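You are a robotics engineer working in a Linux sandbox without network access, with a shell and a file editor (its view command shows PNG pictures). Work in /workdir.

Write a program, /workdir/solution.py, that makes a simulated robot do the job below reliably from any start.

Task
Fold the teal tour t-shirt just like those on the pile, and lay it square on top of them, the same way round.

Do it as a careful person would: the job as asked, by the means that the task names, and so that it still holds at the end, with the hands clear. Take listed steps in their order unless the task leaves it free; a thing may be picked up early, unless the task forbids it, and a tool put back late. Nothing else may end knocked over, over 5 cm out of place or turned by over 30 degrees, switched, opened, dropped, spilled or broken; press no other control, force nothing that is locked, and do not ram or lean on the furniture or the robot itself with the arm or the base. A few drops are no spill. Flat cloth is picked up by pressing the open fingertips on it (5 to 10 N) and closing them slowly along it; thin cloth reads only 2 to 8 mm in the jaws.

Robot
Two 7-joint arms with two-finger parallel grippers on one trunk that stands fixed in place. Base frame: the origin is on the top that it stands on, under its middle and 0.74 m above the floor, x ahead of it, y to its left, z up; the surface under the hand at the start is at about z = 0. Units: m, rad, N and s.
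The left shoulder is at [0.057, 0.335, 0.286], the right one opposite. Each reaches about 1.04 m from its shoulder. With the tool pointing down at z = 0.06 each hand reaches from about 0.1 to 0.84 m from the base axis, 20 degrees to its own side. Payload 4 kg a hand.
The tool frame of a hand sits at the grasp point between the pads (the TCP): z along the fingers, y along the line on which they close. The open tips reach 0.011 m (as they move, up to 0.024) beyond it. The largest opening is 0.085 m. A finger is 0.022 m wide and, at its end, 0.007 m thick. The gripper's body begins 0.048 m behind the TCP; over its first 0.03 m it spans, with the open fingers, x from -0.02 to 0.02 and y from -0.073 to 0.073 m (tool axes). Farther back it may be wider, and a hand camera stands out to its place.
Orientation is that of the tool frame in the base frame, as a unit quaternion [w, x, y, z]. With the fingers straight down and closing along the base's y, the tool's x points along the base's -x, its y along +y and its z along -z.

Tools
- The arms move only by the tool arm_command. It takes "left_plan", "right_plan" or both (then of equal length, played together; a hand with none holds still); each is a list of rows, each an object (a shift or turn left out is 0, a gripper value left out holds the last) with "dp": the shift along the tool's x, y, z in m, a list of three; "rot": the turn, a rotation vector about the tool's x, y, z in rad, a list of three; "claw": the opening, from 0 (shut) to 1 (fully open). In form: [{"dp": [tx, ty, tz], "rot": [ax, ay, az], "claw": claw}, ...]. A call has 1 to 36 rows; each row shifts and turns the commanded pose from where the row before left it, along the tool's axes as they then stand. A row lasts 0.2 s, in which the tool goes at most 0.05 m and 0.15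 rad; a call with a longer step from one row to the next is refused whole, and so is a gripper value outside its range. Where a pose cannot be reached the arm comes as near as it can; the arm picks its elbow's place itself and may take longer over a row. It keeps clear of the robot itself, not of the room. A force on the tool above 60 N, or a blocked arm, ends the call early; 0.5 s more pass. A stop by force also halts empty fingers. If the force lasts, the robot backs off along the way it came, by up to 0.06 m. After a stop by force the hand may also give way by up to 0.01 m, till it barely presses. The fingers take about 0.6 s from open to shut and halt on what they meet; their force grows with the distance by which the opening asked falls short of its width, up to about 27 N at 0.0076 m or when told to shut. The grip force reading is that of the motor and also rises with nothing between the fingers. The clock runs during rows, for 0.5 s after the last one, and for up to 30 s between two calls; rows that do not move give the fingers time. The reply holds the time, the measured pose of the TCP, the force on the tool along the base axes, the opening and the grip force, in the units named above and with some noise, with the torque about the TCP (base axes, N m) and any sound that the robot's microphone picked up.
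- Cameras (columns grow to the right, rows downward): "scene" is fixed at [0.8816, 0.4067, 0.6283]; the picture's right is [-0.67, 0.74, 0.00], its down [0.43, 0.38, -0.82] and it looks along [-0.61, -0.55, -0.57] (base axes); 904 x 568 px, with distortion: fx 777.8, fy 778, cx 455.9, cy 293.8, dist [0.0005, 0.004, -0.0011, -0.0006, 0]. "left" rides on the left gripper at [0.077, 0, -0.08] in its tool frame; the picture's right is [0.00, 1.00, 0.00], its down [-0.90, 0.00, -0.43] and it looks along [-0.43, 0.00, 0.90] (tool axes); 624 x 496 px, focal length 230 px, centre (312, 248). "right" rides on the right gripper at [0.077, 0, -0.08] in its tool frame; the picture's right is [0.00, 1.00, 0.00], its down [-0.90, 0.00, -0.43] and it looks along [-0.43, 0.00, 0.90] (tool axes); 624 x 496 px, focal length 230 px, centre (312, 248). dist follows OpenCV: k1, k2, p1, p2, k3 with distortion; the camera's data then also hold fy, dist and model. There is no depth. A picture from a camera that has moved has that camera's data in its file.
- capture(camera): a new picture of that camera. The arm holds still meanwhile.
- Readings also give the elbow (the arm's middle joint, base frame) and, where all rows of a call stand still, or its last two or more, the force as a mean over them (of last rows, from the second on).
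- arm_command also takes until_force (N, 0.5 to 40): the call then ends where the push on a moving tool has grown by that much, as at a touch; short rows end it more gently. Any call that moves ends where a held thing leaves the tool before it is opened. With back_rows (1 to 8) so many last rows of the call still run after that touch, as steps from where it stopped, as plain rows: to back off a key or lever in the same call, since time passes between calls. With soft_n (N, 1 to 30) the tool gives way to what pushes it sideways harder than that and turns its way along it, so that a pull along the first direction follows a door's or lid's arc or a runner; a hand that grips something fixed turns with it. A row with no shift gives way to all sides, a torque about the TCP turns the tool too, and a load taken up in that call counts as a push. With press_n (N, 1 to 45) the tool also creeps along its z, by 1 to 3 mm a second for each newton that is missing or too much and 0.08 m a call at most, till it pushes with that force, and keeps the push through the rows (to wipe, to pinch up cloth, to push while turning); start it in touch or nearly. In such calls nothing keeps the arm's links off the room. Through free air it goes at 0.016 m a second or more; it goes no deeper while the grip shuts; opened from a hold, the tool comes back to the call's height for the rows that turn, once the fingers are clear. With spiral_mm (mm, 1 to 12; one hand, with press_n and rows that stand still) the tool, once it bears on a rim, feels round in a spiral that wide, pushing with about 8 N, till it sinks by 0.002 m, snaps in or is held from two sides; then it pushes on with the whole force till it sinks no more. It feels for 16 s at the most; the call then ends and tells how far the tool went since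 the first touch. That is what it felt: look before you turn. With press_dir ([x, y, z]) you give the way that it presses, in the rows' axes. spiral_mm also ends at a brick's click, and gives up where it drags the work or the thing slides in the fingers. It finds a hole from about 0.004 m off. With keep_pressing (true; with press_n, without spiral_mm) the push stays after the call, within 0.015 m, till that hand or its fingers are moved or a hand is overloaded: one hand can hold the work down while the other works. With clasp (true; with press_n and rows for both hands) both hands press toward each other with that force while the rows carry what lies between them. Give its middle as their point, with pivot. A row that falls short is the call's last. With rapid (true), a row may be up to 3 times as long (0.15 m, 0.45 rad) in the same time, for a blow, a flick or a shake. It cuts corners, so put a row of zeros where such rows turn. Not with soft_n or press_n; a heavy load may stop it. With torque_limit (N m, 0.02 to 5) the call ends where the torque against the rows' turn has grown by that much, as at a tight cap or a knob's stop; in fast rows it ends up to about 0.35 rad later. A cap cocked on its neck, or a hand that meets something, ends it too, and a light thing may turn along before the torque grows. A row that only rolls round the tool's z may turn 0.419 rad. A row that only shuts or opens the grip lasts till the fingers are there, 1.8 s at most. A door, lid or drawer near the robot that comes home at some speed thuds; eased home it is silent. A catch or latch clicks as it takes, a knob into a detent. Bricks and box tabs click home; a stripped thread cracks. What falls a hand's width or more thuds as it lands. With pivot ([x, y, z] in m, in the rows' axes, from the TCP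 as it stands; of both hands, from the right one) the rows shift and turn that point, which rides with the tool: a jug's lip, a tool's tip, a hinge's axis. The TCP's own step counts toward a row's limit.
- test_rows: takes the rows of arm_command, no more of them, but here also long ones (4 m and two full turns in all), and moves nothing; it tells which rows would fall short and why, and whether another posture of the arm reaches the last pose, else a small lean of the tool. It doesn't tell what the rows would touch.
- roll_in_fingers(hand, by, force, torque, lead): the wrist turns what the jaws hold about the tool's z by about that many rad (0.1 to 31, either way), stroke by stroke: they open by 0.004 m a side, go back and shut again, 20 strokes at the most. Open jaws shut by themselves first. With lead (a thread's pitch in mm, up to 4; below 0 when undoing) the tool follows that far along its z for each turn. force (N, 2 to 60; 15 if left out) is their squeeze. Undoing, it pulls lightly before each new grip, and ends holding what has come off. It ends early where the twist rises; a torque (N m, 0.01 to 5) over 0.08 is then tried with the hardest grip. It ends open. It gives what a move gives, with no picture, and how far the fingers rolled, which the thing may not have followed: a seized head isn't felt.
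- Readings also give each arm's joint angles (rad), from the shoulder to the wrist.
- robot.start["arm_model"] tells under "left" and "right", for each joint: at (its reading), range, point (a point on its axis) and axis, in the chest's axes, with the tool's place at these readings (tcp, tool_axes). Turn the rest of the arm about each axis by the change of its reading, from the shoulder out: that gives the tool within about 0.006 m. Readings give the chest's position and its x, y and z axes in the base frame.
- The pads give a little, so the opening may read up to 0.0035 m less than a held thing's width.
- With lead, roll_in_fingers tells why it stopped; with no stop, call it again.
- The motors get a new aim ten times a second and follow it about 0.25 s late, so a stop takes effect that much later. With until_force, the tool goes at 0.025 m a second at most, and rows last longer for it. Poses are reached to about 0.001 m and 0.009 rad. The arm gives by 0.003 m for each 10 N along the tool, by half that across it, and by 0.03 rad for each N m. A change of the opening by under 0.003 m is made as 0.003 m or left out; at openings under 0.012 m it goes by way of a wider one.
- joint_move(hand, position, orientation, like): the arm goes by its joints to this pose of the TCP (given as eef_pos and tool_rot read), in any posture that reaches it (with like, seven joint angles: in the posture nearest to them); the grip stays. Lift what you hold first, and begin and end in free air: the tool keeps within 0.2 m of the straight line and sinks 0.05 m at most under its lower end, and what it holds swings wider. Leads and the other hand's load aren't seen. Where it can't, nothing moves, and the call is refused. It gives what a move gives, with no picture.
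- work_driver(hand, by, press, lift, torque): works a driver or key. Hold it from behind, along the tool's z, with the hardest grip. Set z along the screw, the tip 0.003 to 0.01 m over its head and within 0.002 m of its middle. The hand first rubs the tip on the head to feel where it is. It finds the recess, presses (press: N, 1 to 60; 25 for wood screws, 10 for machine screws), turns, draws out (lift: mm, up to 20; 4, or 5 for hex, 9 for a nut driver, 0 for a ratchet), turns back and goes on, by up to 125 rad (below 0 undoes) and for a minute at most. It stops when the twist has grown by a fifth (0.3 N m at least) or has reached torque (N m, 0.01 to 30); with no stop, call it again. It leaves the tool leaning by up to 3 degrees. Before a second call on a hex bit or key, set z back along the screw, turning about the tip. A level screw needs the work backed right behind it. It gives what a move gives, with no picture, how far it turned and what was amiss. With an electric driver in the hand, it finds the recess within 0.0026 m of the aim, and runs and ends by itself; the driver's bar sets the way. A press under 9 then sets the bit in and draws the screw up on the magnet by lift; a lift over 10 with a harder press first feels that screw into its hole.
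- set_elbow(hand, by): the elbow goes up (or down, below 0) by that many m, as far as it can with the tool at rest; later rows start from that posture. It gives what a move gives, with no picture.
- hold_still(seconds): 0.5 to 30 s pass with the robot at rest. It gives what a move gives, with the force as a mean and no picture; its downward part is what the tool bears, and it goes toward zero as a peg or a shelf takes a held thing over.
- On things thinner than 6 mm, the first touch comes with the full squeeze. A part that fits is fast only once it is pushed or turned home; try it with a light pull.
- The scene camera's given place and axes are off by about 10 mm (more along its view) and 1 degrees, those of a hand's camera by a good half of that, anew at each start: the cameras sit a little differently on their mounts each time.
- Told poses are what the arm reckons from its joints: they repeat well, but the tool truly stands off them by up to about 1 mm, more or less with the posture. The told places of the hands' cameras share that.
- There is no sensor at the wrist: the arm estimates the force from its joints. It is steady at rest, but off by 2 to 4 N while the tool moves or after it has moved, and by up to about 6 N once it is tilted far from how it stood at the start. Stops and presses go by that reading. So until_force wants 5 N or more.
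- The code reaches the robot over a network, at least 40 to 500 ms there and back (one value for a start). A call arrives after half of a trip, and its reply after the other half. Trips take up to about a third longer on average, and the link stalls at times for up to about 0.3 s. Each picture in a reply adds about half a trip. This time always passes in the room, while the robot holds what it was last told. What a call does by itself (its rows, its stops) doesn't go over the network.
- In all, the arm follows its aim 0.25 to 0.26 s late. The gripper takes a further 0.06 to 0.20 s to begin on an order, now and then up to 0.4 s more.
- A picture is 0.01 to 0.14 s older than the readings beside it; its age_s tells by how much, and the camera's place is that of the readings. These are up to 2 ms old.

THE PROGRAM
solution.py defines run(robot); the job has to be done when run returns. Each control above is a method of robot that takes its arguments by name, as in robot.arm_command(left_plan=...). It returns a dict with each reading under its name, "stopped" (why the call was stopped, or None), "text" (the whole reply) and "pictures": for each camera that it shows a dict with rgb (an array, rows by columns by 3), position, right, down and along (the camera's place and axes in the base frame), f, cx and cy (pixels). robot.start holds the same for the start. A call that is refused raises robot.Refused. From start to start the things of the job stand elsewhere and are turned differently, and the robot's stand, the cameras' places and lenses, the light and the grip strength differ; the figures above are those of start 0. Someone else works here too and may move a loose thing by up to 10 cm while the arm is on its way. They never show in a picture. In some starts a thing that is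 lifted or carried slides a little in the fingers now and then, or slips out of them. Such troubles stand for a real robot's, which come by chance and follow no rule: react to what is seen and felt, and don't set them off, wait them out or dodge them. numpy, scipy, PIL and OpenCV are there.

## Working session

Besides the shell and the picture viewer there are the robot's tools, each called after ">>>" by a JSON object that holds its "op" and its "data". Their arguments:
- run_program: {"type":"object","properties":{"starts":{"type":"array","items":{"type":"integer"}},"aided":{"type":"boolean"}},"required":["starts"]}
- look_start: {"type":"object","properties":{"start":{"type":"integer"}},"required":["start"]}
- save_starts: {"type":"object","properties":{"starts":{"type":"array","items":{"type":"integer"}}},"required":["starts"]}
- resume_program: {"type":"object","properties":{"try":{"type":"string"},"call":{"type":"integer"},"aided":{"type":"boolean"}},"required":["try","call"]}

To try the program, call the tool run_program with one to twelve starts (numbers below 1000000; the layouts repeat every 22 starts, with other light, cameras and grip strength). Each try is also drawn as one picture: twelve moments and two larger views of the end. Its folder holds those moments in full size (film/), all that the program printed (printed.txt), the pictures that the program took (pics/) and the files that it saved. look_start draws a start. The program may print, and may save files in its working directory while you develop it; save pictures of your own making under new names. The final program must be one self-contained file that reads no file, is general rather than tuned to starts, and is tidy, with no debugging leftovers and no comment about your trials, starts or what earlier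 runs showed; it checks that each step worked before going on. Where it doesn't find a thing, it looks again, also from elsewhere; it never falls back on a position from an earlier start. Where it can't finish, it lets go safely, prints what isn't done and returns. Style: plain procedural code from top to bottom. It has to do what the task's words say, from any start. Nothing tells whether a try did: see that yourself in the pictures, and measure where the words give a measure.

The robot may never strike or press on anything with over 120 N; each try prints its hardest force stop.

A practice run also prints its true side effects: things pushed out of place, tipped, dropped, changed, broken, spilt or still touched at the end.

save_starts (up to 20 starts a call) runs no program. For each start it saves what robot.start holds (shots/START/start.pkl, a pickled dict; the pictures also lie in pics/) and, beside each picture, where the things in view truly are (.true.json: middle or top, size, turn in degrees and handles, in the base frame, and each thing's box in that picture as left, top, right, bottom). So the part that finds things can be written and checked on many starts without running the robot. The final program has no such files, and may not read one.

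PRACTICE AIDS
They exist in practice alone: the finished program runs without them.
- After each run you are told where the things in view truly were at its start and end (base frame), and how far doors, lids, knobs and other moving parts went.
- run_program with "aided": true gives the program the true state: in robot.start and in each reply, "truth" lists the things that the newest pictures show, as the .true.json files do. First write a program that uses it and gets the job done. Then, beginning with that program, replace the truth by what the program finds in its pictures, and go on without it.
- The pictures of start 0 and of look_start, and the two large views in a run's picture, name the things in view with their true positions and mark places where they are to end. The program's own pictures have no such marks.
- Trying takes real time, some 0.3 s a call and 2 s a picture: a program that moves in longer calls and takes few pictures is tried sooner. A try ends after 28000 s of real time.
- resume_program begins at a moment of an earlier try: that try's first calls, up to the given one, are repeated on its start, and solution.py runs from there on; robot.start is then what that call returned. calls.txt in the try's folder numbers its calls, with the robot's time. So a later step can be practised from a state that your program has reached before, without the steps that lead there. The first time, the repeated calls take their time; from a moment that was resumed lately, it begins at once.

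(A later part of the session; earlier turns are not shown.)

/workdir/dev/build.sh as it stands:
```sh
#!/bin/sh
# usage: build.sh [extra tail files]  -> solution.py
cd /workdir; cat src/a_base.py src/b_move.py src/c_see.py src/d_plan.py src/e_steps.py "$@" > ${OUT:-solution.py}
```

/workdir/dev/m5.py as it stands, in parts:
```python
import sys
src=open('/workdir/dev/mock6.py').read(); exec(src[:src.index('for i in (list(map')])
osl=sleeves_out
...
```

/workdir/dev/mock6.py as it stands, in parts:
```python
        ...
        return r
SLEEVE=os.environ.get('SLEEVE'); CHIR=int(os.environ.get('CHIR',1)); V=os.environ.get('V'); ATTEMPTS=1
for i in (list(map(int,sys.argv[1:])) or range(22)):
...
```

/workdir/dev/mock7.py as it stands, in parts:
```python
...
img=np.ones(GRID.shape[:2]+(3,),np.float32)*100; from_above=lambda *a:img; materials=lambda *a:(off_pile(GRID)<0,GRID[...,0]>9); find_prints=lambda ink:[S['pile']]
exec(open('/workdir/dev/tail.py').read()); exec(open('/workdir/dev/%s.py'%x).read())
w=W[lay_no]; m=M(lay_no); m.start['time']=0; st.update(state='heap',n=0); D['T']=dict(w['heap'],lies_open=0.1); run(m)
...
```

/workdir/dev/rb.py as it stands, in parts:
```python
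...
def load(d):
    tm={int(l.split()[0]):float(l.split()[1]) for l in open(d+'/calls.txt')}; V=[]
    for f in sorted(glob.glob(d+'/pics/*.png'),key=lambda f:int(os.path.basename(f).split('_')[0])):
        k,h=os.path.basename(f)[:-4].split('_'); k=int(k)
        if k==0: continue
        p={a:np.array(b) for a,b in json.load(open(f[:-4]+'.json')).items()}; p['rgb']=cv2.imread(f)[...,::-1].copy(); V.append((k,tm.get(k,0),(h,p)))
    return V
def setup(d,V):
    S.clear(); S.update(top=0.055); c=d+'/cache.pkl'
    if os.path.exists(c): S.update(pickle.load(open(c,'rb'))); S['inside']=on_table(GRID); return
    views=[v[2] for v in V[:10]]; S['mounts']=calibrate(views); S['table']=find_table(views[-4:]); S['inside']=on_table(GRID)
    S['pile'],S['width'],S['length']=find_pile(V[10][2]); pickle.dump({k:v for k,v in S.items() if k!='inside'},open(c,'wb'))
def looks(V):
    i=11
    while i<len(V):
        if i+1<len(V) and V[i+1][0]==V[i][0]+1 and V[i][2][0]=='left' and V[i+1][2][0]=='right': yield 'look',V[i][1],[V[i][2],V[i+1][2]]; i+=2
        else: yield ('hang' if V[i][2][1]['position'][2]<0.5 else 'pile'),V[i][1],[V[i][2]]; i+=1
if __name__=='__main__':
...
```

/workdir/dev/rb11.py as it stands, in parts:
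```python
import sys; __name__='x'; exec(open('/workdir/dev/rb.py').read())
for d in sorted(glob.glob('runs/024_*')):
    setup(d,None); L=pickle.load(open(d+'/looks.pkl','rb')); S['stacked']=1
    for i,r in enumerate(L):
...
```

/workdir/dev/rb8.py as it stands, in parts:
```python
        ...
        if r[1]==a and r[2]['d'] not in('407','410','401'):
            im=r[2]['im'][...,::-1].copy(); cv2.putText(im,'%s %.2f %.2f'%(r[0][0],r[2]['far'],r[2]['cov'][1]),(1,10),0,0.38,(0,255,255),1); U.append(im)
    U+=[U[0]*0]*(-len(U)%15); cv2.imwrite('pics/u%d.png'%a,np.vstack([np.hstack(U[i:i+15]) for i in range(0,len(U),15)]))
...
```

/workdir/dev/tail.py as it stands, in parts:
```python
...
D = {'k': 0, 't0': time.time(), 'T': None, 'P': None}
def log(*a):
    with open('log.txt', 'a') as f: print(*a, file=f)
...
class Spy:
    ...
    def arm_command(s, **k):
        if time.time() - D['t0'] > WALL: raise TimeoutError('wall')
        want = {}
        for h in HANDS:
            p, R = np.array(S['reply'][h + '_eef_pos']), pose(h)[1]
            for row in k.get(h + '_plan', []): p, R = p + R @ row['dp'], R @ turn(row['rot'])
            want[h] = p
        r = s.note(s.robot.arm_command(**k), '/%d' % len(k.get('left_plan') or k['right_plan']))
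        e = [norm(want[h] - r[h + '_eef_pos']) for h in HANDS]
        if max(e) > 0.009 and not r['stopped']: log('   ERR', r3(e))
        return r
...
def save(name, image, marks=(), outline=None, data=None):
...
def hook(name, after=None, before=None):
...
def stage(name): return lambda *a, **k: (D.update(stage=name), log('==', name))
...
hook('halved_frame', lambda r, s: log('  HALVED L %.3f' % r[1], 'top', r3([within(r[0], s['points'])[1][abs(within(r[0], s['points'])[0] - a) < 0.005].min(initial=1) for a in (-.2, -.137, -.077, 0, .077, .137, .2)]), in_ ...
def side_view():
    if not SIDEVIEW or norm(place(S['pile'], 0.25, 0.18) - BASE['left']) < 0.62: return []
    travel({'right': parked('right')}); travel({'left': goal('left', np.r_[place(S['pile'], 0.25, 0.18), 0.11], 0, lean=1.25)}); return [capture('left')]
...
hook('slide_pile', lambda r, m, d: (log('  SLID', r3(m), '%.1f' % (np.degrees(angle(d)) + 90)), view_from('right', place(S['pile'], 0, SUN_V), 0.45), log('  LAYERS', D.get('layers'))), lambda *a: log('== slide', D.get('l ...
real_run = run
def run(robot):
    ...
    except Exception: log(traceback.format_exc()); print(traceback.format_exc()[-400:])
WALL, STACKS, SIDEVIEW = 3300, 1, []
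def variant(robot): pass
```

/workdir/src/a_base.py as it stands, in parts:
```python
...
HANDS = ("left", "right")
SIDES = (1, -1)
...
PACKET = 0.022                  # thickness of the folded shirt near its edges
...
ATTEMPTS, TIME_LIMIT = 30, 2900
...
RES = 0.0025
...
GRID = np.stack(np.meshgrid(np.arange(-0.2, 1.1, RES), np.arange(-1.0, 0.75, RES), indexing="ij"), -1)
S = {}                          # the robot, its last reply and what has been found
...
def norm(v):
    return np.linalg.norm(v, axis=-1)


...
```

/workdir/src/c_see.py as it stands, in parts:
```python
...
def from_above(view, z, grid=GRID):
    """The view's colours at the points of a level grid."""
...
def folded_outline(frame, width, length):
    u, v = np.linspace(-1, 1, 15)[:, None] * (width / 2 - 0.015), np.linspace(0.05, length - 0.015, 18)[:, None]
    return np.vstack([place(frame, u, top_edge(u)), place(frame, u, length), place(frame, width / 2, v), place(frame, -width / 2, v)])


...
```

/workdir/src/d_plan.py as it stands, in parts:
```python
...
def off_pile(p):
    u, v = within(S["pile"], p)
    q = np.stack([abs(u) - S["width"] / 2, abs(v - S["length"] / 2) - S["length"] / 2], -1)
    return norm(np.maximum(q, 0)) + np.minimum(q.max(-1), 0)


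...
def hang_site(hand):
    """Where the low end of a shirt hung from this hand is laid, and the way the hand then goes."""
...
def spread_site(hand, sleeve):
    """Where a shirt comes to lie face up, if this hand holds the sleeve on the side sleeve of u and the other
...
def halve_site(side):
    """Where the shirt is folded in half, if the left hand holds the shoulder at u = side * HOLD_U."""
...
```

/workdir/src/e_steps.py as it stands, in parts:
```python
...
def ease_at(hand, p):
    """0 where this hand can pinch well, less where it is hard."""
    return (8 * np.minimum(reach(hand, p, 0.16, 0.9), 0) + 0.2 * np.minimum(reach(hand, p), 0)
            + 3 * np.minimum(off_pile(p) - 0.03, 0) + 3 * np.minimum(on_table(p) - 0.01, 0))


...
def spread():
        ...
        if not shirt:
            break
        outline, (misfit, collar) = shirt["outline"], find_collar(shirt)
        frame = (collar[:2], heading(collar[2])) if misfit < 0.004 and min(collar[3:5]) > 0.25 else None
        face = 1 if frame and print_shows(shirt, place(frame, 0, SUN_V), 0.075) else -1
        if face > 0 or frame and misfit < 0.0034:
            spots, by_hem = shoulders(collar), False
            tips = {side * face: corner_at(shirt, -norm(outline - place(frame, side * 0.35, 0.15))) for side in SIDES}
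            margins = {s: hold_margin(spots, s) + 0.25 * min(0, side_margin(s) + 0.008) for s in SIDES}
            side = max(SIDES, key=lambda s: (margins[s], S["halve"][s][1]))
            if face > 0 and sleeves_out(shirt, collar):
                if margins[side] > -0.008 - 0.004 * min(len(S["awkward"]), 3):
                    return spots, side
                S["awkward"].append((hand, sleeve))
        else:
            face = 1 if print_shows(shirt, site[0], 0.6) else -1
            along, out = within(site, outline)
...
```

```bash
cd /workdir; sed -i 's/0.25 \* min(0, side_margin(s) + 0.008)/0.6 * min(0, side_margin(s) + 0.008)/' src/e_steps.py; cat > dev/rb12.py <<'E'
import sys; sys.argv,a=sys.argv[:1],sys.argv[1:]; __name__='x'; exec(open('/workdir/dev/rb.py').read())
T=[]; g=GRID[60:450:2,140:600:2]
for s,t0,t1 in (('407',1490,1860),('401',900,1920)):
    d='runs/024_start'+s; setup(d,None); L=pickle.load(open(d+'/looks.pkl','rb')); S['pile']=L[0]['pile']
    S.update(hang={h:hang_site(h) for h in HANDS},halve={k:halve_site(k) for k in SIDES}); S['spread']={(h,1):spread_site(h,1) for h in HANDS}
    for r in L:
        if not t0<=r['t']<=t1: continue
        views=r['views']; S['pile']=r['pile']
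        ims=[from_above(v,0.03,g) for v in views]; a=(g[...,1]>np.mean([v[1]['position'][1] for v in views]))[...,None]
        im=np.uint8(np.clip(np.where(a,ims[0],ims[-1]),0,255)).copy(); px=lambda P:tuple(map(int,((np.array(P)-g[0,0])/(2*RES))[::-1]))
        for P in folded_outline(S['pile'],S['width'],S['length']): cv2.circle(im,px(P),0,(255,0,0),-1)
        txt=''
        if r['kind']=='again' and 'outline' in r:
            o=r['outline']; sc={h:norm(o-r['points'].mean(0))+ease_at(h,o)+4*S['spread'][h,1][1] for h in HANDS}; h=max(HANDS,key=lambda h:sc[h].max()); c=o[sc[h].argmax()]
            cv2.circle(im,px(c),4,(255,255,0),2); txt='%s %.2f %.2f'%(h[0],off_pile(c),off_pile(o).max())
        im=im[::-1,::-1,::-1].copy(); cv2.putText(im,'%s %s %d %s'%(s,r['kind'],r['t'],txt),(2,13),0,0.45,(0,255,255),1); T.append(im)
T=T[:56]; T+=[T[0]*0]*(-len(T)%8); cv2.imwrite('pics/t6.png',np.vstack([np.hstack(T[i:i+8]) for i in range(0,len(T),8)]))
E
python dev/rb12.py
```

```text
(no output)
```

View /workdir/pics/t6.png

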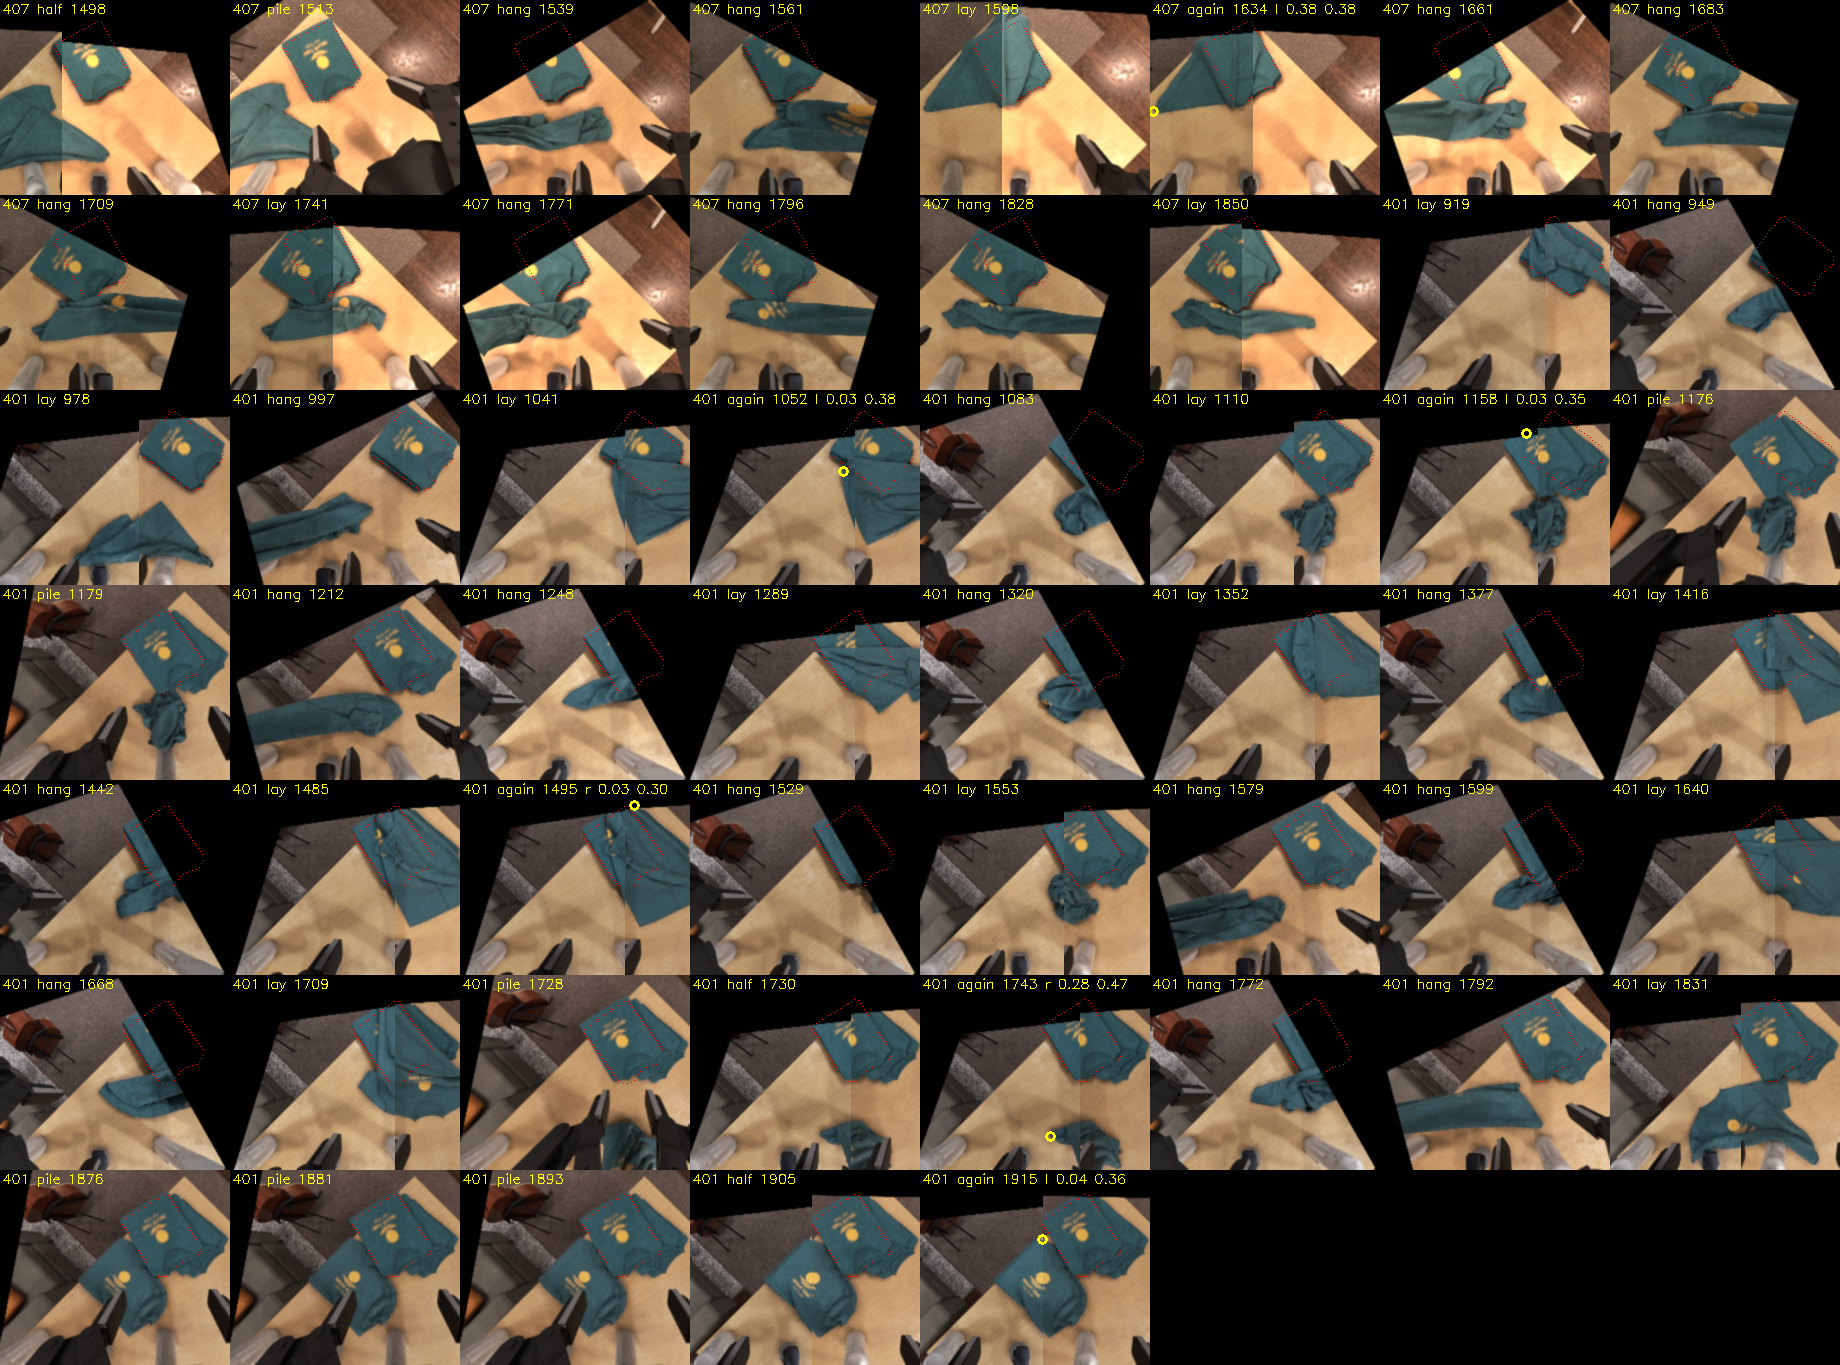

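```bash
cd /workdir; for r in 019 020 021 022 023; do echo $r $(cat runs/${r}_*/log.txt 2>/dev/null | grep -o ' w[0-9]* t [0-9.]*' | sort -k1.3n | tail -1) "|" $(ls runs | grep -c ^$r) "|" $(stat -c %y dev/x${r:1}.py | cut -c1-19) "->" $(stat -c %y runs/${r}_*/printed.txt | sort | tail -1 | cut -c1-19) $(grep -o 'WALL[^;]*' dev/x${r:1}.py | head -1 | cut -c1-50); done; stat -c %y old/r024/* runs/024_*/printed.txt | cut -c1-19 | sort | uniq -c; cat dev/x21.py | head -20
```

```text
019 w341 t 388.2 | 1 | 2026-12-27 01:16:12 -> 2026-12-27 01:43:35
020 w5623 t 1149.5 | 12 | 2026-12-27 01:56:29 -> 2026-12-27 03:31:33 WALL, SIDEVIEW = 5600, 1
021 w7013 t 1166.0 | 12 | 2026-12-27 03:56:35 -> 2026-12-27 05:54:35 WALL, SIDEVIEW, STACKS = 7000, 1, 4
022 w276 t 113.1 | 12 | 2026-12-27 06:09:53 -> 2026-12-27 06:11:49 WALL, SIDEVIEW, STACKS = 2500, 0, 4
023 w474 t 172.6 | 12 | 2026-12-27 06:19:24 -> 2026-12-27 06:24:33 WALL, SIDEVIEW, STACKS = 2500, 0, 4
      1 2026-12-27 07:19:59
      1 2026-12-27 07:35:34
      1 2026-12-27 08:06:50
      1 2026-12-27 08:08:02
      1 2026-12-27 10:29:29
      1 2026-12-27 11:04:37
      1 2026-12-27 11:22:34
      1 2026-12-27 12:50:44
      1 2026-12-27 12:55:24
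      1 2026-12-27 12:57:25
      1 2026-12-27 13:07:31
      1 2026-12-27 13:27:11
      6 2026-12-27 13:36:53
WALL, SIDEVIEW, STACKS = 7000, 1, 4
def pat():
    spots = [np.r_[place(S['pile'], u, v), S['top'] + 0.024] for u, v in ((0.1, 0.07), (0.1, 0.2), (0.1, 0.32), (-0.1, 0.32), (-0.1, 0.2), (-0.1, 0.07))]
    travel({'left': parked('left')}); travel({'right': goal('right', spots[0] + [0, 0, 0.12], 0, 0.05)})
    for p in spots:
        q, axes, o = goal('right', p, 0, 0.05)
        move([{'right': (q + [0, 0, up], axes, o)} for up in (0.065, 0.03, 0, 0)], 0.04)
        move([{'right': (q + [0, 0, up], axes, o)} for up in (0.03, 0.065)], 0.04)
    move([{'right': shifted('right', [0, 0, 0.05], JAW)}], 0.04)
_check = check
def check():
    _check()
    if not D.get('forced'):
        log('== pat'); pat(); result('patted')
    if not D.get('forced') and S['reply']['time'] < 560 and S['stacked'] == 1:
        D['forced'] = 1; log('  MISHAP forced'); raise Mishap('forced')
```

```bash
cd /workdir; sed -n '/^def pick_up/,/^def halve_track/p' src/e_steps.py
```

```text
def pick_up():
    """Pinch the shirt, however it lies, where it sticks out most. Gives the hand that holds it."""
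    shirt = look(0.01)
    if not shirt:
        S["shirt"] = place(S["pile"], 0, SUN_V)
        shirt = look(0.01)
    if shirt and off_pile(shirt["outline"]).max() > 0.08:
        outline = shirt["outline"][off_pile(shirt["outline"]) > 0.05]
        tried = sum(0.1 * (norm(outline - p) < 0.04) for p in S["tried"][-4:])
        scores = {h: norm(outline - S["shirt"]) + ease_at(h, outline) - tried + 4 * S["spread"][h, 1][1] for h in HANDS}
        hand = max(HANDS, key=lambda h: scores[h].max())
        S["tried"].append(outline[scores[hand].argmax()])
        travel({OTHER[hand]: parked(OTHER[hand])})
        take(hand, shirt, S["tried"][-1])
        return hand
    spot = min((place(S["pile"], u, v) for u, v in ((0, 0.04), (0.04, 0.15), (-0.04, 0.23))),      # it lies on the pile
               key=lambda p: sum(norm(p - before) < 0.03 for before in S["tried"]))
    hand = min(HANDS, key=lambda h: norm(spot - BASE[h]))
    S["tried"].append(spot)
    travel({OTHER[hand]: parked(OTHER[hand])})
    pinch({hand: grip_pose(hand, np.r_[spot, S["top"] + 0.006], perp(S["pile"][1]))}, 0.045)
    return hand


def put_down(hand):
    """Lower what this hand holds onto a free part of the table, and let go."""
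    other, site = OTHER[hand], S["hang"][hand][0]
    move([{other: shifted(other, [0, 0, 0.05], JAW)}, {}, {other: parked(other)}])
    move([{hand: goal(hand, np.r_[p, z], twist_of(hand))} for p, z in
          ((tip(hand)[:2], 0.6), (place(site, 0, 0.15), 0.6), (place(site, 0, 0.25), 0.1))], 0.06)
    open_hands()


def hang(hand, low):
    """Let the shirt hang from this hand, lay its lowest end on the table and take that with the other hand.
    Gives that end's promise: the longer and slimmer it is, the likelier it is a single corner of the shirt."""
    other, site = OTHER[hand], S["hang"][hand][0]
    if norm(tip(other) - parked(other)[0]) > 0.05:
        rise = [0, 0, max(0.005, 0.2 - tip(other)[2])]
        move([{other: shifted(other, [0, 0, 0.002], JAW)}, {}, {other: shifted(other, rise)}, {other: parked(other)}])
    back = next((v for v in np.arange(-0.26, -0.06, 0.02) if on_table(place(site, 0, v)) > INLAND), -0.06)
    start, end = [np.array([azimuth(hand, p), norm(p[:2] - BASE[hand]), max(0.4, p[2]), twist])
                  for p, twist in ((tip(hand), twist_of(hand)), (np.r_[place(site, 0, back), 0.8], 0))]
    way = [start + (end - start) * [s, s, min(1, 1.8 * s), s] for s in np.r_[0, eased(15)]]
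    move([{hand: goal(hand, np.r_[BASE[hand] + min(r, 0.88) * heading(a), z], twist)} for a, r, z, twist in way], 0.1)
    move([{hand: goal(hand, np.r_[place(site, 0, v), z], 0)} for v, z in np.linspace([back + 0.06, 0.76], [0.44, low], 3)], 0.055)
    S["shirt"] = place(site, 0, 0.2)
    if not holding(hand):
        raise Mishap("the cloth slipped out of the fingers")
    shirt = find_shirt([view_from(other, place(site, 0, 0.04), 0.36)], 0.005)
    if shirt:
        outline = shirt["outline"]
        far = norm(outline - tip(hand)[:2]) * (within(site, outline)[1] < 0.36)
        best = (far + 0.15 * ease_at(other, outline)).argmax()
        if far[best] > 0.2:
            take(other, shirt, outline[best])
            return far[best] - 0.4 * (norm(shirt["points"] - outline[best]) < 0.12).sum() / (np.pi * (0.12 / RES) ** 2)
    put_down(hand)
    raise Mishap("the shirt does not hang down to the table")


def hang_out(hand):
    """Hang the shirt from this hand, then from each in turn, till its lowest end has enough promise."""
    for holder in (hand, OTHER[hand], hand):
        promise = hang(holder, 0.44)
        if promise > 0.33:
            break
    return promise


def lay_between(hand, sleeve):
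    """Stretch the shirt between the two held corners and lay it down. Gives the site."""
    site = S["spread"][hand, sleeve][0]
    end = np.r_[site[0], 0, np.pi / 2 + wrap(angle(-sleeve * SIDE[hand] * site[1])), min(max(line()[4], 0.56), 0.66)]
    move([{h: goal(h, np.r_[tip(h)[:2], 0.42], twist_of(h)) for h in HANDS}], 0.07)
    glide(end + np.r_[0.25 * site[1], 0.55, 0, 0])
    move([{h: shifted(h, np.r_[SIDE[h] * (0.735 - end[4]) / 2 * heading(end[3]), 0]) for h in HANDS}], 0.02, until_force=6)
    end[4] = line()[4] - 0.008 * bool(S["reply"]["stopped"])
    lay(end, site[1], [(0.46, 0.44), (0.4, 0.39), (0.07, 0.085), (-0.01, S["top"] + 0.016)])
    let_go(HANDS, -0.03 * site[1])
    S["shirt"] = place(site, 0, 0.2)
    return site


def shoulders(collar, out=HOLD_U, depth=0.016):
    """For each side, where to pinch the shoulder and the way in from its edge."""
    frame, run, found = (collar[:2], heading(collar[2])), (out - COLLAR_U) / np.cos(SHOULDER_SLOPE), {}
    for side, slope in ((1, collar[3]), (-1, collar[4])):
        inward = frame[1] * np.cos(slope) - side * perp(frame[1]) * np.sin(slope)
        edge = place(frame, side * (COLLAR_U * collar[5] + run * np.cos(slope)), run * np.sin(slope))
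        found[side] = edge + depth * inward, inward
    return found


def sleeves_out(shirt, collar):
    """Whether no sleeve is folded back over or under its shoulder, as far as can be seen."""
    return all(norm(shirt["points"] - p).min() < 0.015 or room(p) < 0.03 for p, _ in shoulders(collar, 0.28, 0.025).values())


def hold_margin(spots, side):
    """Below 0 by as much as the shoulders are too hard to take, the one at this side of u with the left hand."""
    return min(0, both(spots[side][0], spots[-side][0], 0.14, 0.8) + 0.015, *(room(p) - 0.02 for p, _ in spots.values()))


def corner_at(shirt, scores):
    """The sharp corner of the shirt's outline that scores best, and its score."""
    outline, disc = shirt["outline"], np.hypot(*np.mgrid[-26:27, -26:27]) <= 26
    covered = field(cv2.filter2D((shirt["mask"] | shirt["hidden"]).astype(np.float32), -1, disc / disc.sum()))(outline)
    scores = scores - 6 * np.maximum(covered - 0.29, 0) + 3 * np.minimum(room(outline) - 0.02, 0)
    return outline[(covered + (norm(outline - outline[scores.argmax()]) > 0.03)).argmin()], scores.max()


def late(needed=0):
    return S["reply"]["time"] - S["robot"].start["time"] + needed > TIME_LIMIT


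def spread():
    """Lay the shirt face up so that both shoulders lie open. Gives them, and the side of u that the left hand gets."""
    hand = next((h for h in HANDS[::-1] if holding(h)), None)
    if not hand:
        open_hands()
        hand = pick_up()
    hang(hand, 0.34)
    taker, sleeve, by_hem = OTHER[hand], 1, False       # hand is taken to have the sleeve on that side of u
    while not late():
        promise = hang_out(taker)
        site = lay_between(hand, sleeve)
        shirt = look()
        if not shirt:
            break
        outline, (misfit, collar) = shirt["outline"], find_collar(shirt)
        frame = (collar[:2], heading(collar[2])) if misfit < 0.004 and min(collar[3:5]) > 0.25 else None
        face = 1 if frame and print_shows(shirt, place(frame, 0, SUN_V), 0.075) else -1
        if face > 0 or frame and misfit < 0.0034:
            spots, by_hem = shoulders(collar), False
            tips = {side * face: corner_at(shirt, -norm(outline - place(frame, side * 0.35, 0.15))) for side in SIDES}
            margins = {s: hold_margin(spots, s) + 0.6 * min(0, side_margin(s) + 0.008) for s in SIDES}
            side = max(SIDES, key=lambda s: (margins[s], S["halve"][s][1]))
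            if face > 0 and sleeves_out(shirt, collar):
                if margins[side] > -0.008 - 0.004 * min(len(S["awkward"]), 3):
                    return spots, side
                S["awkward"].append((hand, sleeve))
        else:
            face = 1 if print_shows(shirt, site[0], 0.6) else -1
            along, out = within(site, outline)
            by_hem = not by_hem and promise > 0.355 and (off_pile(outline) < 0.04).sum() * RES > 0.2
            if by_hem:      # the collar may lie unseen on the pile, if hand had a hem corner: take that again
                tips = {-face * sleeve: corner_at(shirt, -norm(outline - place(site, -sleeve * 0.365, 0)))}
            else:           # take the corner that hung free, as the other sleeve
                corner, score = corner_at(shirt, out + 0.5 * sleeve * along - (out < 0.08))
                tips = {face * (-sleeve if sleeve * within(site, corner)[0] > -0.05 else sleeve): (corner, score)}
        takers = {h: OTHER[h] if by_hem else h for h in HANDS}
        hand, sleeve = max(((h, side) for h in HANDS for side in tips),
                           key=lambda k: (ease_at(takers[k[0]], tips[k[1]][0]) + tips[k[1]][1]
                                          + 3 * min(S["spread"][k][1], 0.03) - 0.08 * S["awkward"].count(k)))
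        taker = takers[hand]
        travel({OTHER[taker]: parked(OTHER[taker])})
        take(taker, shirt, tips[sleeve][0])
    raise Mishap("the collar does not come to lie open")


# ---------------------------------------------------------------- folding

def lift_line(spots, end, toward, z, opening, least):
    """Pinch at each hand's (place, closing direction) and peel the cloth off the table."""
    later = wrap(end[3] - angle(spots["left"][0] - spots["right"][0]))
    ends = {h: end[:2] + SIDE[h] * end[4] / 2 * heading(end[3]) for h in HANDS}
    pinch({h: grip_pose(h, np.r_[spot, 0], closing, later - azimuth(h, ends[h]) + azimuth(h, spot), spots[OTHER[h]][0])
           for h, (spot, closing) in spots.items()}, opening, least)
    glide(np.r_[inland(line()[:2] + toward), z, line()[3], end[4]])


def halve(spots, side):
    """Lay the shirt down by its shoulders with the hem folded under. Gives its frame and length."""
    wanted, longer = S["length"] + 0.001, S["longer"]
    for _ in range(2):
        site = S["halve"][side][0]
        end = np.r_[place(site, 0, HOLD_V), 0, np.pi / 2 + wrap(angle(side * site[1])), 2 * HOLD_U - 0.01]
        lift_line({h: spots[side * SIDE[h]] for h in HANDS}, end, 0.2 * unit(spots[1][1] + spots[-1][1]), 0.68, 0.04, 0.0018)
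        lay(end, site[1], halve_track(wanted + longer), SKEW * perp(site[1]))
        let_go(HANDS, -0.02 * site[1])
        S["shirt"] = place(site, 0, SUN_V)
        measure_pile()
        frame, length, spots = halved_frame(look(0.012))
        if abs(length - wanted) < 0.06:
            S["longer"] += 0.3 * (wanted - length)
            longer += 0.8 * (wanted - length)
        if abs(length - wanted) < HALVE_TOLERANCE:
            return frame, length
        if length < wanted or hold_margin(spots, side) < 0:     # if too long, the shoulders lie clear of the hem below
            break
    raise Mishap("the fold across is not in its place")


def halve_track(length):
```

```bash
cd /workdir; python - <<'E'
s=open('dev/mock6.py').read()
s=s.replace("SLEEVE=os.environ","""ofc,oho=find_collar,hang_out
def find_collar(sh,near=None): return (1.0,None) if st.get('lays',0) in (1,2) else ofc(sh,near)
def hang_out(h): p=oho(h); print('   hang_out',h,round(p,3)); return max(p,0.36)
SLEEVE=os.environ""")
open('dev/mock8.py','w').write(s)
t=open('dev/tail.py').read()
i=t.index('def side_view'); j=t.index('real_run = run')
t=t[:i]+"""hook('hang', lambda r, h, low: log('  PROMISE %s %.3f' % (h, r)))
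hook('print_shows', lambda r, s, p, radius: log('  INK', r, radius))
hook('hold_margin', lambda r, s, side: log('  HOLD %d %.3f' % (side, r)))
hook('slide_pile', before=stage('slide'))
hook('on_pile', lambda r, view: save(D['stage'], from_above(view, S['top'] + PACKET), outline=folded_outline(S['pile'], S['width'], S['length']), data=[view]))
"""+t[j:]
t=t.replace("        if time.time() - D['t0'] > WALL: raise TimeoutError('wall')\n","        if time.time() - D['t0'] > WALL: raise TimeoutError('cut off by the practice deadline')\n        if time.time() - D['t0'] > WALL - 750: globals()['TIME_LIMIT'] = min(TIME_LIMIT, S['reply']['time'] - 1)\n")
t=t.replace("WALL, STACKS, SIDEVIEW = 3300, 1, []","WALL = 9600")
open('dev/tail2.py','w').write(t)
E
(timeout 250 python dev/mock8.py 14 2 0 > /tmp/a.txt 2>&1 & CHIR=-1 timeout 250 python dev/mock6.py 11 15 17 20 > /tmp/b.txt 2>&1; wait); grep -v '!!!!\|   in ' /tmp/a.txt /tmp/b.txt -h; tail -22 dev/tail2.py | cut -c1-200
```

```text
===== 14
   hang_out right 0.346
   lay left 1
   hang_out right 0.4
   lay left -1
   hang_out left 0.332
   lay left -1
   hang_out right 0.4
   lay left 1
   halve side 1 t 355
   clipped by 0.074 halve
The shirt lies folded on the pile.
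   t 489
===== 2
   hang_out right 0.347
   clipped by 0.034 lay_between
   lay left 1
   hang_out left 0.402
   clipped by 0.040 lay_between
   lay right -1
   hang_out left 0.333
   clipped by 0.034 lay_between
   lay left 1
   halve side 1 t 286
   clipped by 0.025 halve
The shirt lies folded on the pile.
   t 416
===== 0
   hang_out right 0.347
   lay left 1
   hang_out left 0.402
   lay right -1
   hang_out left 0.345
   lay left 1
   halve side 1 t 282
   clipped by 0.061 stack
The shirt lies folded on the pile.
   t 412
===== 11
   lay left 1
   lay left -1
   halve side -1 t 229
The shirt lies folded on the pile.
   t 357
===== 15
   lay left 1
   lay left -1
   halve side -1 t 230
   clipped by 0.023 halve
   clipped by 0.014 stack
The shirt lies folded on the pile.
   t 418
===== 17
   lay left 1
   clipped by 0.014 lay_between
   lay right -1
   halve side 1 t 229
   clipped by 0.022 stack
The shirt lies folded on the pile.
   t 407
===== 20
   lay left 1
   lay left -1
   halve side -1 t 229
   clipped by 0.024 stack
The shirt lies folded on the pile.
   t 414
hook('spread', lambda r: log('  SPREAD side', r[1]))
def told_pile(r, *a):
    log('  PILEFIT', r3(place(S['pile'], 0, S['length'] / 2)), '%.1f' % (np.degrees(angle(S['pile'][1])) + 90), r3([S['width'], S['length'], S['top']]), 'margins', [round(float(v[1]), 3) for k in ('ha
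hook('measure_pile', told_pile)
def in_frame(F):
    T = D['T']
    if not T: return ''
    C = np.array(sorted((r3(within(F, np.array(p[:2]))) for p in T['corners']), key=lambda p: (p[1] > 0.2, p[0])))
    return 'corners %s hem %s sleeves %s neck %s top %.3f open %.2f' % (C.tolist(), *[sorted(r3(within(F, np.array(p[:2]))) for p in Q) for Q in (T['own_corners'][:2], T['own_corners'][2:], [T['neck']
hook('halved_frame', lambda r, s: log('  HALVED L %.3f' % r[1], 'top', r3([within(r[0], s['points'])[1][abs(within(r[0], s['points'])[0] - a) < 0.005].min(initial=1) for a in (-.2, -.137, -.077, 0, .0
hook('hang', lambda r, h, low: log('  PROMISE %s %.3f' % (h, r)))
hook('print_shows', lambda r, s, p, radius: log('  INK', r, radius))
hook('hold_margin', lambda r, s, side: log('  HOLD %d %.3f' % (side, r)))
hook('slide_pile', before=stage('slide'))
hook('on_pile', lambda r, view: save(D['stage'], from_above(view, S['top'] + PACKET), outline=folded_outline(S['pile'], S['width'], S['length']), data=[view]))
real_run = run
def run(robot):
    D['t0'] = time.time()
    try: variant(robot); real_run(Spy(robot))
    except Exception: log(traceback.format_exc()); print(traceback.format_exc()[-400:])
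WALL = 9600
def variant(robot): pass
```

```bash
cd /workdir; sed -i 's/^WALL = 9600/WALL = 9700/' dev/tail2.py; mkdir -p old/r025; cp src/*.py old/r025/; OUT=/workdir/old/r025/tidy.py dev/build.sh; dev/build.sh dev/tail2.py; python -c "import solution; print('ok', solution.TIME_LIMIT, solution.WALL)"
```

```text
ok 2900 9700
```

>>> {"op": "run_program", "data": {"starts": [412,413,414,415,416,417,418,419,420,421,422,423], "aided": false}}

```text
start 412: the program ran to its end; ended at 992 s after 340 calls; force stops 0; side effects: none; picture: runs/025_start412/film.png
truly, at the start (base frame, m): teal tour t-shirt middle [0.495, 0.059, 0.041], its own corners (two of the hem, then the upper outer ends) [[0.372, -0.012, 0.002], [0.482, 0.071, 0.001], [0.494, -0.057, 0.003], [0.39, 0.061, 0.001]], the middle of its top edge [0.596, 0.156, 0.009], 13% lying open; folded tour t-shirt middle [0.627, -0.29, 0.049], turned 139.0 degrees; folded tour t-shirt middle [0.621, -0.297, 0.029], turned 140.0 degrees; folded tour t-shirt middle [0.62, -0.303, 0.009], turned 138.0 degrees
truly, at the end (base frame, m): teal tour t-shirt middle [0.644, -0.276, 0.071], its own corners (two of the hem, then the upper outer ends) [[0.554, -0.353, 0.06], [0.514, -0.337, 0.063], [0.644, -0.342, 0.073], [0.594, -0.317, 0.06]], the middle of its top edge [0.519, -0.409, 0.061], 28% lying open
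Starting over at 582 s: the fold across is not in its place
The shirt lies folded on the pile.

start 413: the program ran to its end; ended at 568 s after 205 calls; force stops 0; side effects: none; picture: runs/025_start413/film.png
truly, at the start (base frame, m): teal tour t-shirt middle [0.5, -0.163, 0.041], its own corners (two of the hem, then the upper outer ends) [[0.367, -0.215, 0.002], [0.489, -0.148, 0.001], [0.482, -0.277, 0.003], [0.396, -0.145, 0.001]], the middle of its top edge [0.614, -0.082, 0.009], 13% lying open; folded tour t-shirt middle [0.679, -0.409, 0.049], turned 131.0 degrees; folded tour t-shirt middle [0.666, -0.41, 0.029], turned 132.0 degrees; folded tour t-shirt middle [0.664, -0.416, 0.009], turned 130.0 degrees
truly, at the end (base frame, m): teal tour t-shirt middle [0.699, -0.399, 0.072], its own corners (two of the hem, then the upper outer ends) [[0.606, -0.436, 0.06], [0.54, -0.415, 0.07], [0.681, -0.466, 0.077], [0.645, -0.423, 0.06]], the middle of its top edge [0.585, -0.51, 0.063], 28% lying open
Starting over at 102 s: the shirt does not hang down to the table
The shirt lies folded on the pile.

start 414: the program ran to its end; ended at 409 s after 136 calls; force stops 0; side effects: none; picture: runs/025_start414/film.png
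truly, at the start (base frame, m): teal tour t-shirt middle [0.504, -0.046, 0.041], its own corners (two of the hem, then the upper outer ends) [[0.377, -0.112, 0.002], [0.491, -0.033, 0.001], [0.498, -0.161, 0.003], [0.399, -0.04, 0.001]], the middle of its top edge [0.608, 0.047, 0.009], 13% lying open; folded tour t-shirt middle [0.722, -0.285, 0.049], turned 149.0 degrees; folded tour t-shirt middle [0.712, -0.287, 0.029], turned 150.0 degrees; folded tour t-shirt middle [0.716, -0.297, 0.009], turned 147.0 degrees
truly, at the end (base frame, m): teal tour t-shirt middle [0.724, -0.275, 0.071], its own corners (two of the hem, then the upper outer ends) [[0.678, -0.387, 0.061], [0.624, -0.365, 0.062], [0.741, -0.357, 0.078], [0.679, -0.322, 0.06]], the middle of its top edge [0.638, -0.438, 0.06], 28% lying open
Starting over at 105 s: the shirt does not hang down to the table
The shirt lies folded on the pile.

start 415: the program ran to its end; ended at 532 s after 179 calls; force stops 0; side effects: none; picture: runs/025_start415/film.png
truly, at the start (base frame, m): teal tour t-shirt middle [0.474, 0.072, 0.041], its own corners (two of the hem, then the upper outer ends) [[0.332, 0.086, 0.002], [0.471, 0.09, 0.001], [0.407, -0.021, 0.003], [0.39, 0.135, 0.001]], the middle of its top edge [0.613, 0.093, 0.009], 13% lying open; folded tour t-shirt middle [0.481, -0.296, 0.049], turned 97.0 degrees; folded tour t-shirt middle [0.472, -0.297, 0.029], turned 98.0 degrees; folded tour t-shirt middle [0.467, -0.305, 0.009], turned 96.0 degrees
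truly, at the end (base frame, m): teal tour t-shirt middle [0.495, -0.295, 0.071], its own corners (two of the hem, then the upper outer ends) [[0.395, -0.361, 0.069], [0.389, -0.282, 0.064], [0.416, -0.351, 0.074], [0.465, -0.32, 0.062]], the middle of its top edge [0.31, -0.322, 0.06], 30% lying open
Starting over at 154 s: stopped in row 3 (left hand): the held thing left the tool; the commanded pose is now the measured one
The shirt lies folded on the pile.

start 416: the program ran to its end; ended at 1153 s after 381 calls; force stops 0; side effects: none; picture: runs/025_start416/film.png
truly, at the start (base frame, m): teal tour t-shirt middle [0.522, -0.247, 0.041], its own corners (two of the hem, then the upper outer ends) [[0.419, -0.345, 0.002], [0.506, -0.238, 0.001], [0.549, -0.359, 0.003], [0.42, -0.27, 0.001]], the middle of its top edge [0.597, -0.128, 0.009], 13% lying open
truly, at the end (base frame, m): teal tour t-shirt middle [0.37, -0.241, 0.028], its own corners (two of the hem, then the upper outer ends) [[0.319, -0.23, 0.019], [0.413, -0.314, 0.018], [0.303, -0.132, 0.002], [0.295, -0.461, 0.022]], the middle of its top edge [0.399, -0.322, 0.009], 21% lying open
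Starting over at 446 s: the cloth slipped out of the fingers
Starting over at 476 s: the shirt does not hang down to the table
Starting over at 948 s: the collar does not lie open, or the fold across is not straight
The shirt is not folded neatly on the pile: the collar does not come to lie open

start 417: the program ran to its end; ended at 544 s after 166 calls; force stops 0; side effects: none; picture: runs/025_start417/film.png
truly, at the start (base frame, m): teal tour t-shirt middle [0.622, -0.396, 0.041], its own corners (two of the hem, then the upper outer ends) [[0.484, -0.358, 0.002], [0.621, -0.378, 0.001], [0.539, -0.476, 0.003], [0.549, -0.32, 0.001]], the middle of its top edge [0.762, -0.399, 0.009], 13% lying open; folded tour t-shirt middle [0.536, -0.708, 0.049], turned 94.0 degrees; folded tour t-shirt middle [0.527, -0.709, 0.029], turned 95.0 degrees; folded tour t-shirt middle [0.521, -0.712, 0.009], turned 93.0 degrees
truly, at the end (base frame, m): teal tour t-shirt middle [0.556, -0.699, 0.072], its own corners (two of the hem, then the upper outer ends) [[0.479, -0.679, 0.065], [0.453, -0.634, 0.067], [0.471, -0.701, 0.088], [0.491, -0.738, 0.06]], the middle of its top edge [0.373, -0.728, 0.061], 30% lying open
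The shirt lies folded on the pile.

start 418: the program ran to its end; ended at 1116 s after 382 calls; force stops 0; side effects: none; picture: runs/025_start418/film.png
truly, at the start (base frame, m): teal tour t-shirt middle [0.553, -0.042, 0.041], its own corners (two of the hem, then the upper outer ends) [[0.442, -0.131, 0.002], [0.538, -0.032, 0.001], [0.57, -0.156, 0.003], [0.449, -0.057, 0.001]], the middle of its top edge [0.637, 0.07, 0.009], 13% lying open; folded tour t-shirt middle [0.694, -0.292, 0.049], turned 118.0 degrees; folded tour t-shirt middle [0.686, -0.293, 0.029], turned 119.0 degrees; folded tour t-shirt middle [0.687, -0.302, 0.009], turned 116.0 degrees
truly, at the end (base frame, m): teal tour t-shirt middle [0.717, -0.284, 0.07], its own corners (two of the hem, then the upper outer ends) [[0.647, -0.402, 0.063], [0.589, -0.326, 0.061], [0.671, -0.336, 0.072], [0.68, -0.282, 0.06]], the middle of its top edge [0.558, -0.376, 0.06], 30% lying open
Starting over at 434 s: the fold across is not in its place
Starting over at 621 s: the fold across is not in its place
Starting over at 810 s: the fold across is not in its place
The shirt lies folded on the pile.

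start 419: the program ran to its end; ended at 583 s after 185 calls; force stops 0; side effects: none; picture: runs/025_start419/film.png
truly, at the start (base frame, m): teal tour t-shirt middle [0.488, 0.022, 0.041], its own corners (two of the hem, then the upper outer ends) [[0.358, -0.038, 0.002], [0.476, 0.036, 0.001], [0.477, -0.093, 0.003], [0.384, 0.033, 0.001]], the middle of its top edge [0.597, 0.11, 0.009], 13% lying open
truly, at the end (base frame, m): teal tour t-shirt middle [0.688, -0.298, 0.071], its own corners (two of the hem, then the upper outer ends) [[0.592, -0.352, 0.062], [0.542, -0.318, 0.069], [0.671, -0.378, 0.08], [0.655, -0.363, 0.06]], the middle of its top edge [0.543, -0.399, 0.06], 29% lying open
Starting over at 245 s: stopped in row 12 (right hand): the held thing left the tool; the commanded pose is now the measured one
Starting over at 314 s: stopped in row 12 (right hand): the held thing left the tool; the commanded pose is now the measured one
The shirt lies folded on the pile.

start 420: the program ran to its end; ended at 1264 s after 401 calls; force stops 3, the hardest at 67 N; side effects: none; picture: runs/025_start420/film.png
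truly, at the start (base frame, m): teal tour t-shirt middle [0.279, -0.004, 0.041], its own corners (two of the hem, then the upper outer ends) [[0.189, -0.115, 0.002], [0.262, 0.002, 0.001], [0.32, -0.112, 0.003], [0.181, -0.041, 0.001]], the middle of its top edge [0.338, 0.123, 0.009], 13% lying open; folded tour t-shirt middle [0.524, -0.243, 0.049], turned 123.0 degrees; folded tour t-shirt middle [0.51, -0.241, 0.029], turned 124.0 degrees; folded tour t-shirt middle [0.512, -0.25, 0.009], turned 122.0 degrees
truly, at the end (base frame, m): teal tour t-shirt middle [0.315, -0.179, 0.036], its own corners (two of the hem, then the upper outer ends) [[0.305, -0.296, 0.039], [0.32, -0.125, 0.027], [0.423, -0.425, 0.039], [0.288, -0.184, 0.02]], the middle of its top edge [0.161, -0.249, 0.002], 21% lying open
Starting over at 425 s: the collar does not lie open, or the fold across is not straight
Starting over at 662 s: the collar does not lie open, or the fold across is not straight
Starting over at 706 s: stopped in row 9 (right hand): the force on the tool passed its limit at 66 N (the readings are from after the stop); the commanded pose is now the measured one
Starting over at 733 s: stopped in row 9 (right hand): the force on the tool passed its limit at 67 N (the readings are from after the stop); the commanded pose is now the measured one
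Starting over at 760 s: stopped in row 9 (right hand): the force on the tool passed its limit at 64 N (the readings are from after the stop); the commanded pose is now the measured one
Starting over at 797 s: the cloth slipped out of the fingers
Starting over at 1021 s: the shirt does not lie square on the pile, with its collar in the middle
Starting over at 1052 s: stopped in row 21 (right hand): the held thing left the tool; the commanded pose is now the measured one
The shirt is not folded neatly on the pile: the collar does not come to lie open

start 421: the program ran to its end; ended at 604 s after 200 calls; force stops 0; side effects: none; picture: runs/025_start421/film.png
truly, at the start (base frame, m): teal tour t-shirt middle [0.47, 0.103, 0.041], its own corners (two of the hem, then the upper outer ends) [[0.337, 0.153, 0.002], [0.472, 0.121, 0.001], [0.381, 0.031, 0.003], [0.405, 0.185, 0.001]], the middle of its top edge [0.61, 0.087, 0.009], 13% lying open; folded tour t-shirt middle [0.357, -0.24, 0.049], turned 95.0 degrees; folded tour t-shirt middle [0.348, -0.243, 0.029], turned 97.0 degrees; folded tour t-shirt middle [0.343, -0.246, 0.009], turned 94.0 degrees
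truly, at the end (base frame, m): teal tour t-shirt middle [0.372, -0.235, 0.071], its own corners (two of the hem, then the upper outer ends) [[0.272, -0.249, 0.06], [0.234, -0.184, 0.063], [0.314, -0.292, 0.082], [0.32, -0.24, 0.06]], the middle of its top edge [0.187, -0.25, 0.061], 29% lying open
Starting over at 129 s: stopped in row 19 (right hand): the held thing left the tool; the commanded pose is now the measured one
The shirt lies folded on the pile.

start 422: the program ran to its end; ended at 1098 s after 341 calls; force stops 0; side effects: none; picture: runs/025_start422/film.png
truly, at the start (base frame, m): teal tour t-shirt middle [0.571, 0.041, 0.041], its own corners (two of the hem, then the upper outer ends) [[0.437, -0.006, 0.002], [0.56, 0.056, 0.001], [0.549, -0.072, 0.003], [0.468, 0.062, 0.001]], the middle of its top edge [0.688, 0.119, 0.009], 13% lying open
truly, at the end (base frame, m): teal tour t-shirt middle [0.781, -0.243, 0.071], its own corners (two of the hem, then the upper outer ends) [[0.754, -0.384, 0.067], [0.709, -0.334, 0.063], [0.779, -0.324, 0.079], [0.768, -0.284, 0.063]], the middle of its top edge [0.68, -0.388, 0.06], 29% lying open
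Starting over at 331 s: the collar does not lie open, or the fold across is not straight
Starting over at 624 s: the shirt does not lie square on the pile, with its collar in the middle
The shirt lies folded on the pile.

start 423: the program ran to its end; ended at 1063 s after 363 calls; force stops 0; side effects: none; picture: runs/025_start423/film.png
truly, at the start (base frame, m): teal tour t-shirt middle [0.402, -0.264, 0.041], its own corners (two of the hem, then the upper outer ends) [[0.271, -0.32, 0.002], [0.39, -0.25, 0.001], [0.387, -0.378, 0.003], [0.298, -0.25, 0.001]], the middle of its top edge [0.513, -0.179, 0.009], 13% lying open; folded tour t-shirt middle [0.613, -0.423, 0.049], turned 143.0 degrees; folded tour t-shirt middle [0.607, -0.429, 0.029], turned 144.0 degrees; folded tour t-shirt middle [0.61, -0.439, 0.009], turned 141.0 degrees
truly, at the end (base frame, m): teal tour t-shirt middle [0.279, -0.084, 0.037], its own corners (two of the hem, then the upper outer ends) [[0.226, 0.003, 0.065], [0.177, -0.06, 0.004], [0.229, -0.065, 0.002], [0.272, -0.061, 0.002]], the middle of its top edge [0.397, -0.055, 0.027], 15% lying open
Starting over at 461 s: the shirt does not match the pile in size and edges
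Starting over at 654 s: stopped in row 16 (right hand): the held thing left the tool; the commanded pose is now the measured one
Starting over at 728 s: stopped in row 11 (left hand): the held thing left the tool; the commanded pose is now the measured one
Starting over at 922 s: stopped in row 13 (left hand): the held thing left the tool; the commanded pose is now the measured one
Starting over at 974 s: stopped in row 8 (right hand): the held thing left the tool; the commanded pose is now the measured one
Starting over at 999 s: stopped in row 5 (left hand): the held thing left the tool; the commanded pose is now the measured one
The shirt is not folded neatly on the pile: the collar does not come to lie open
```

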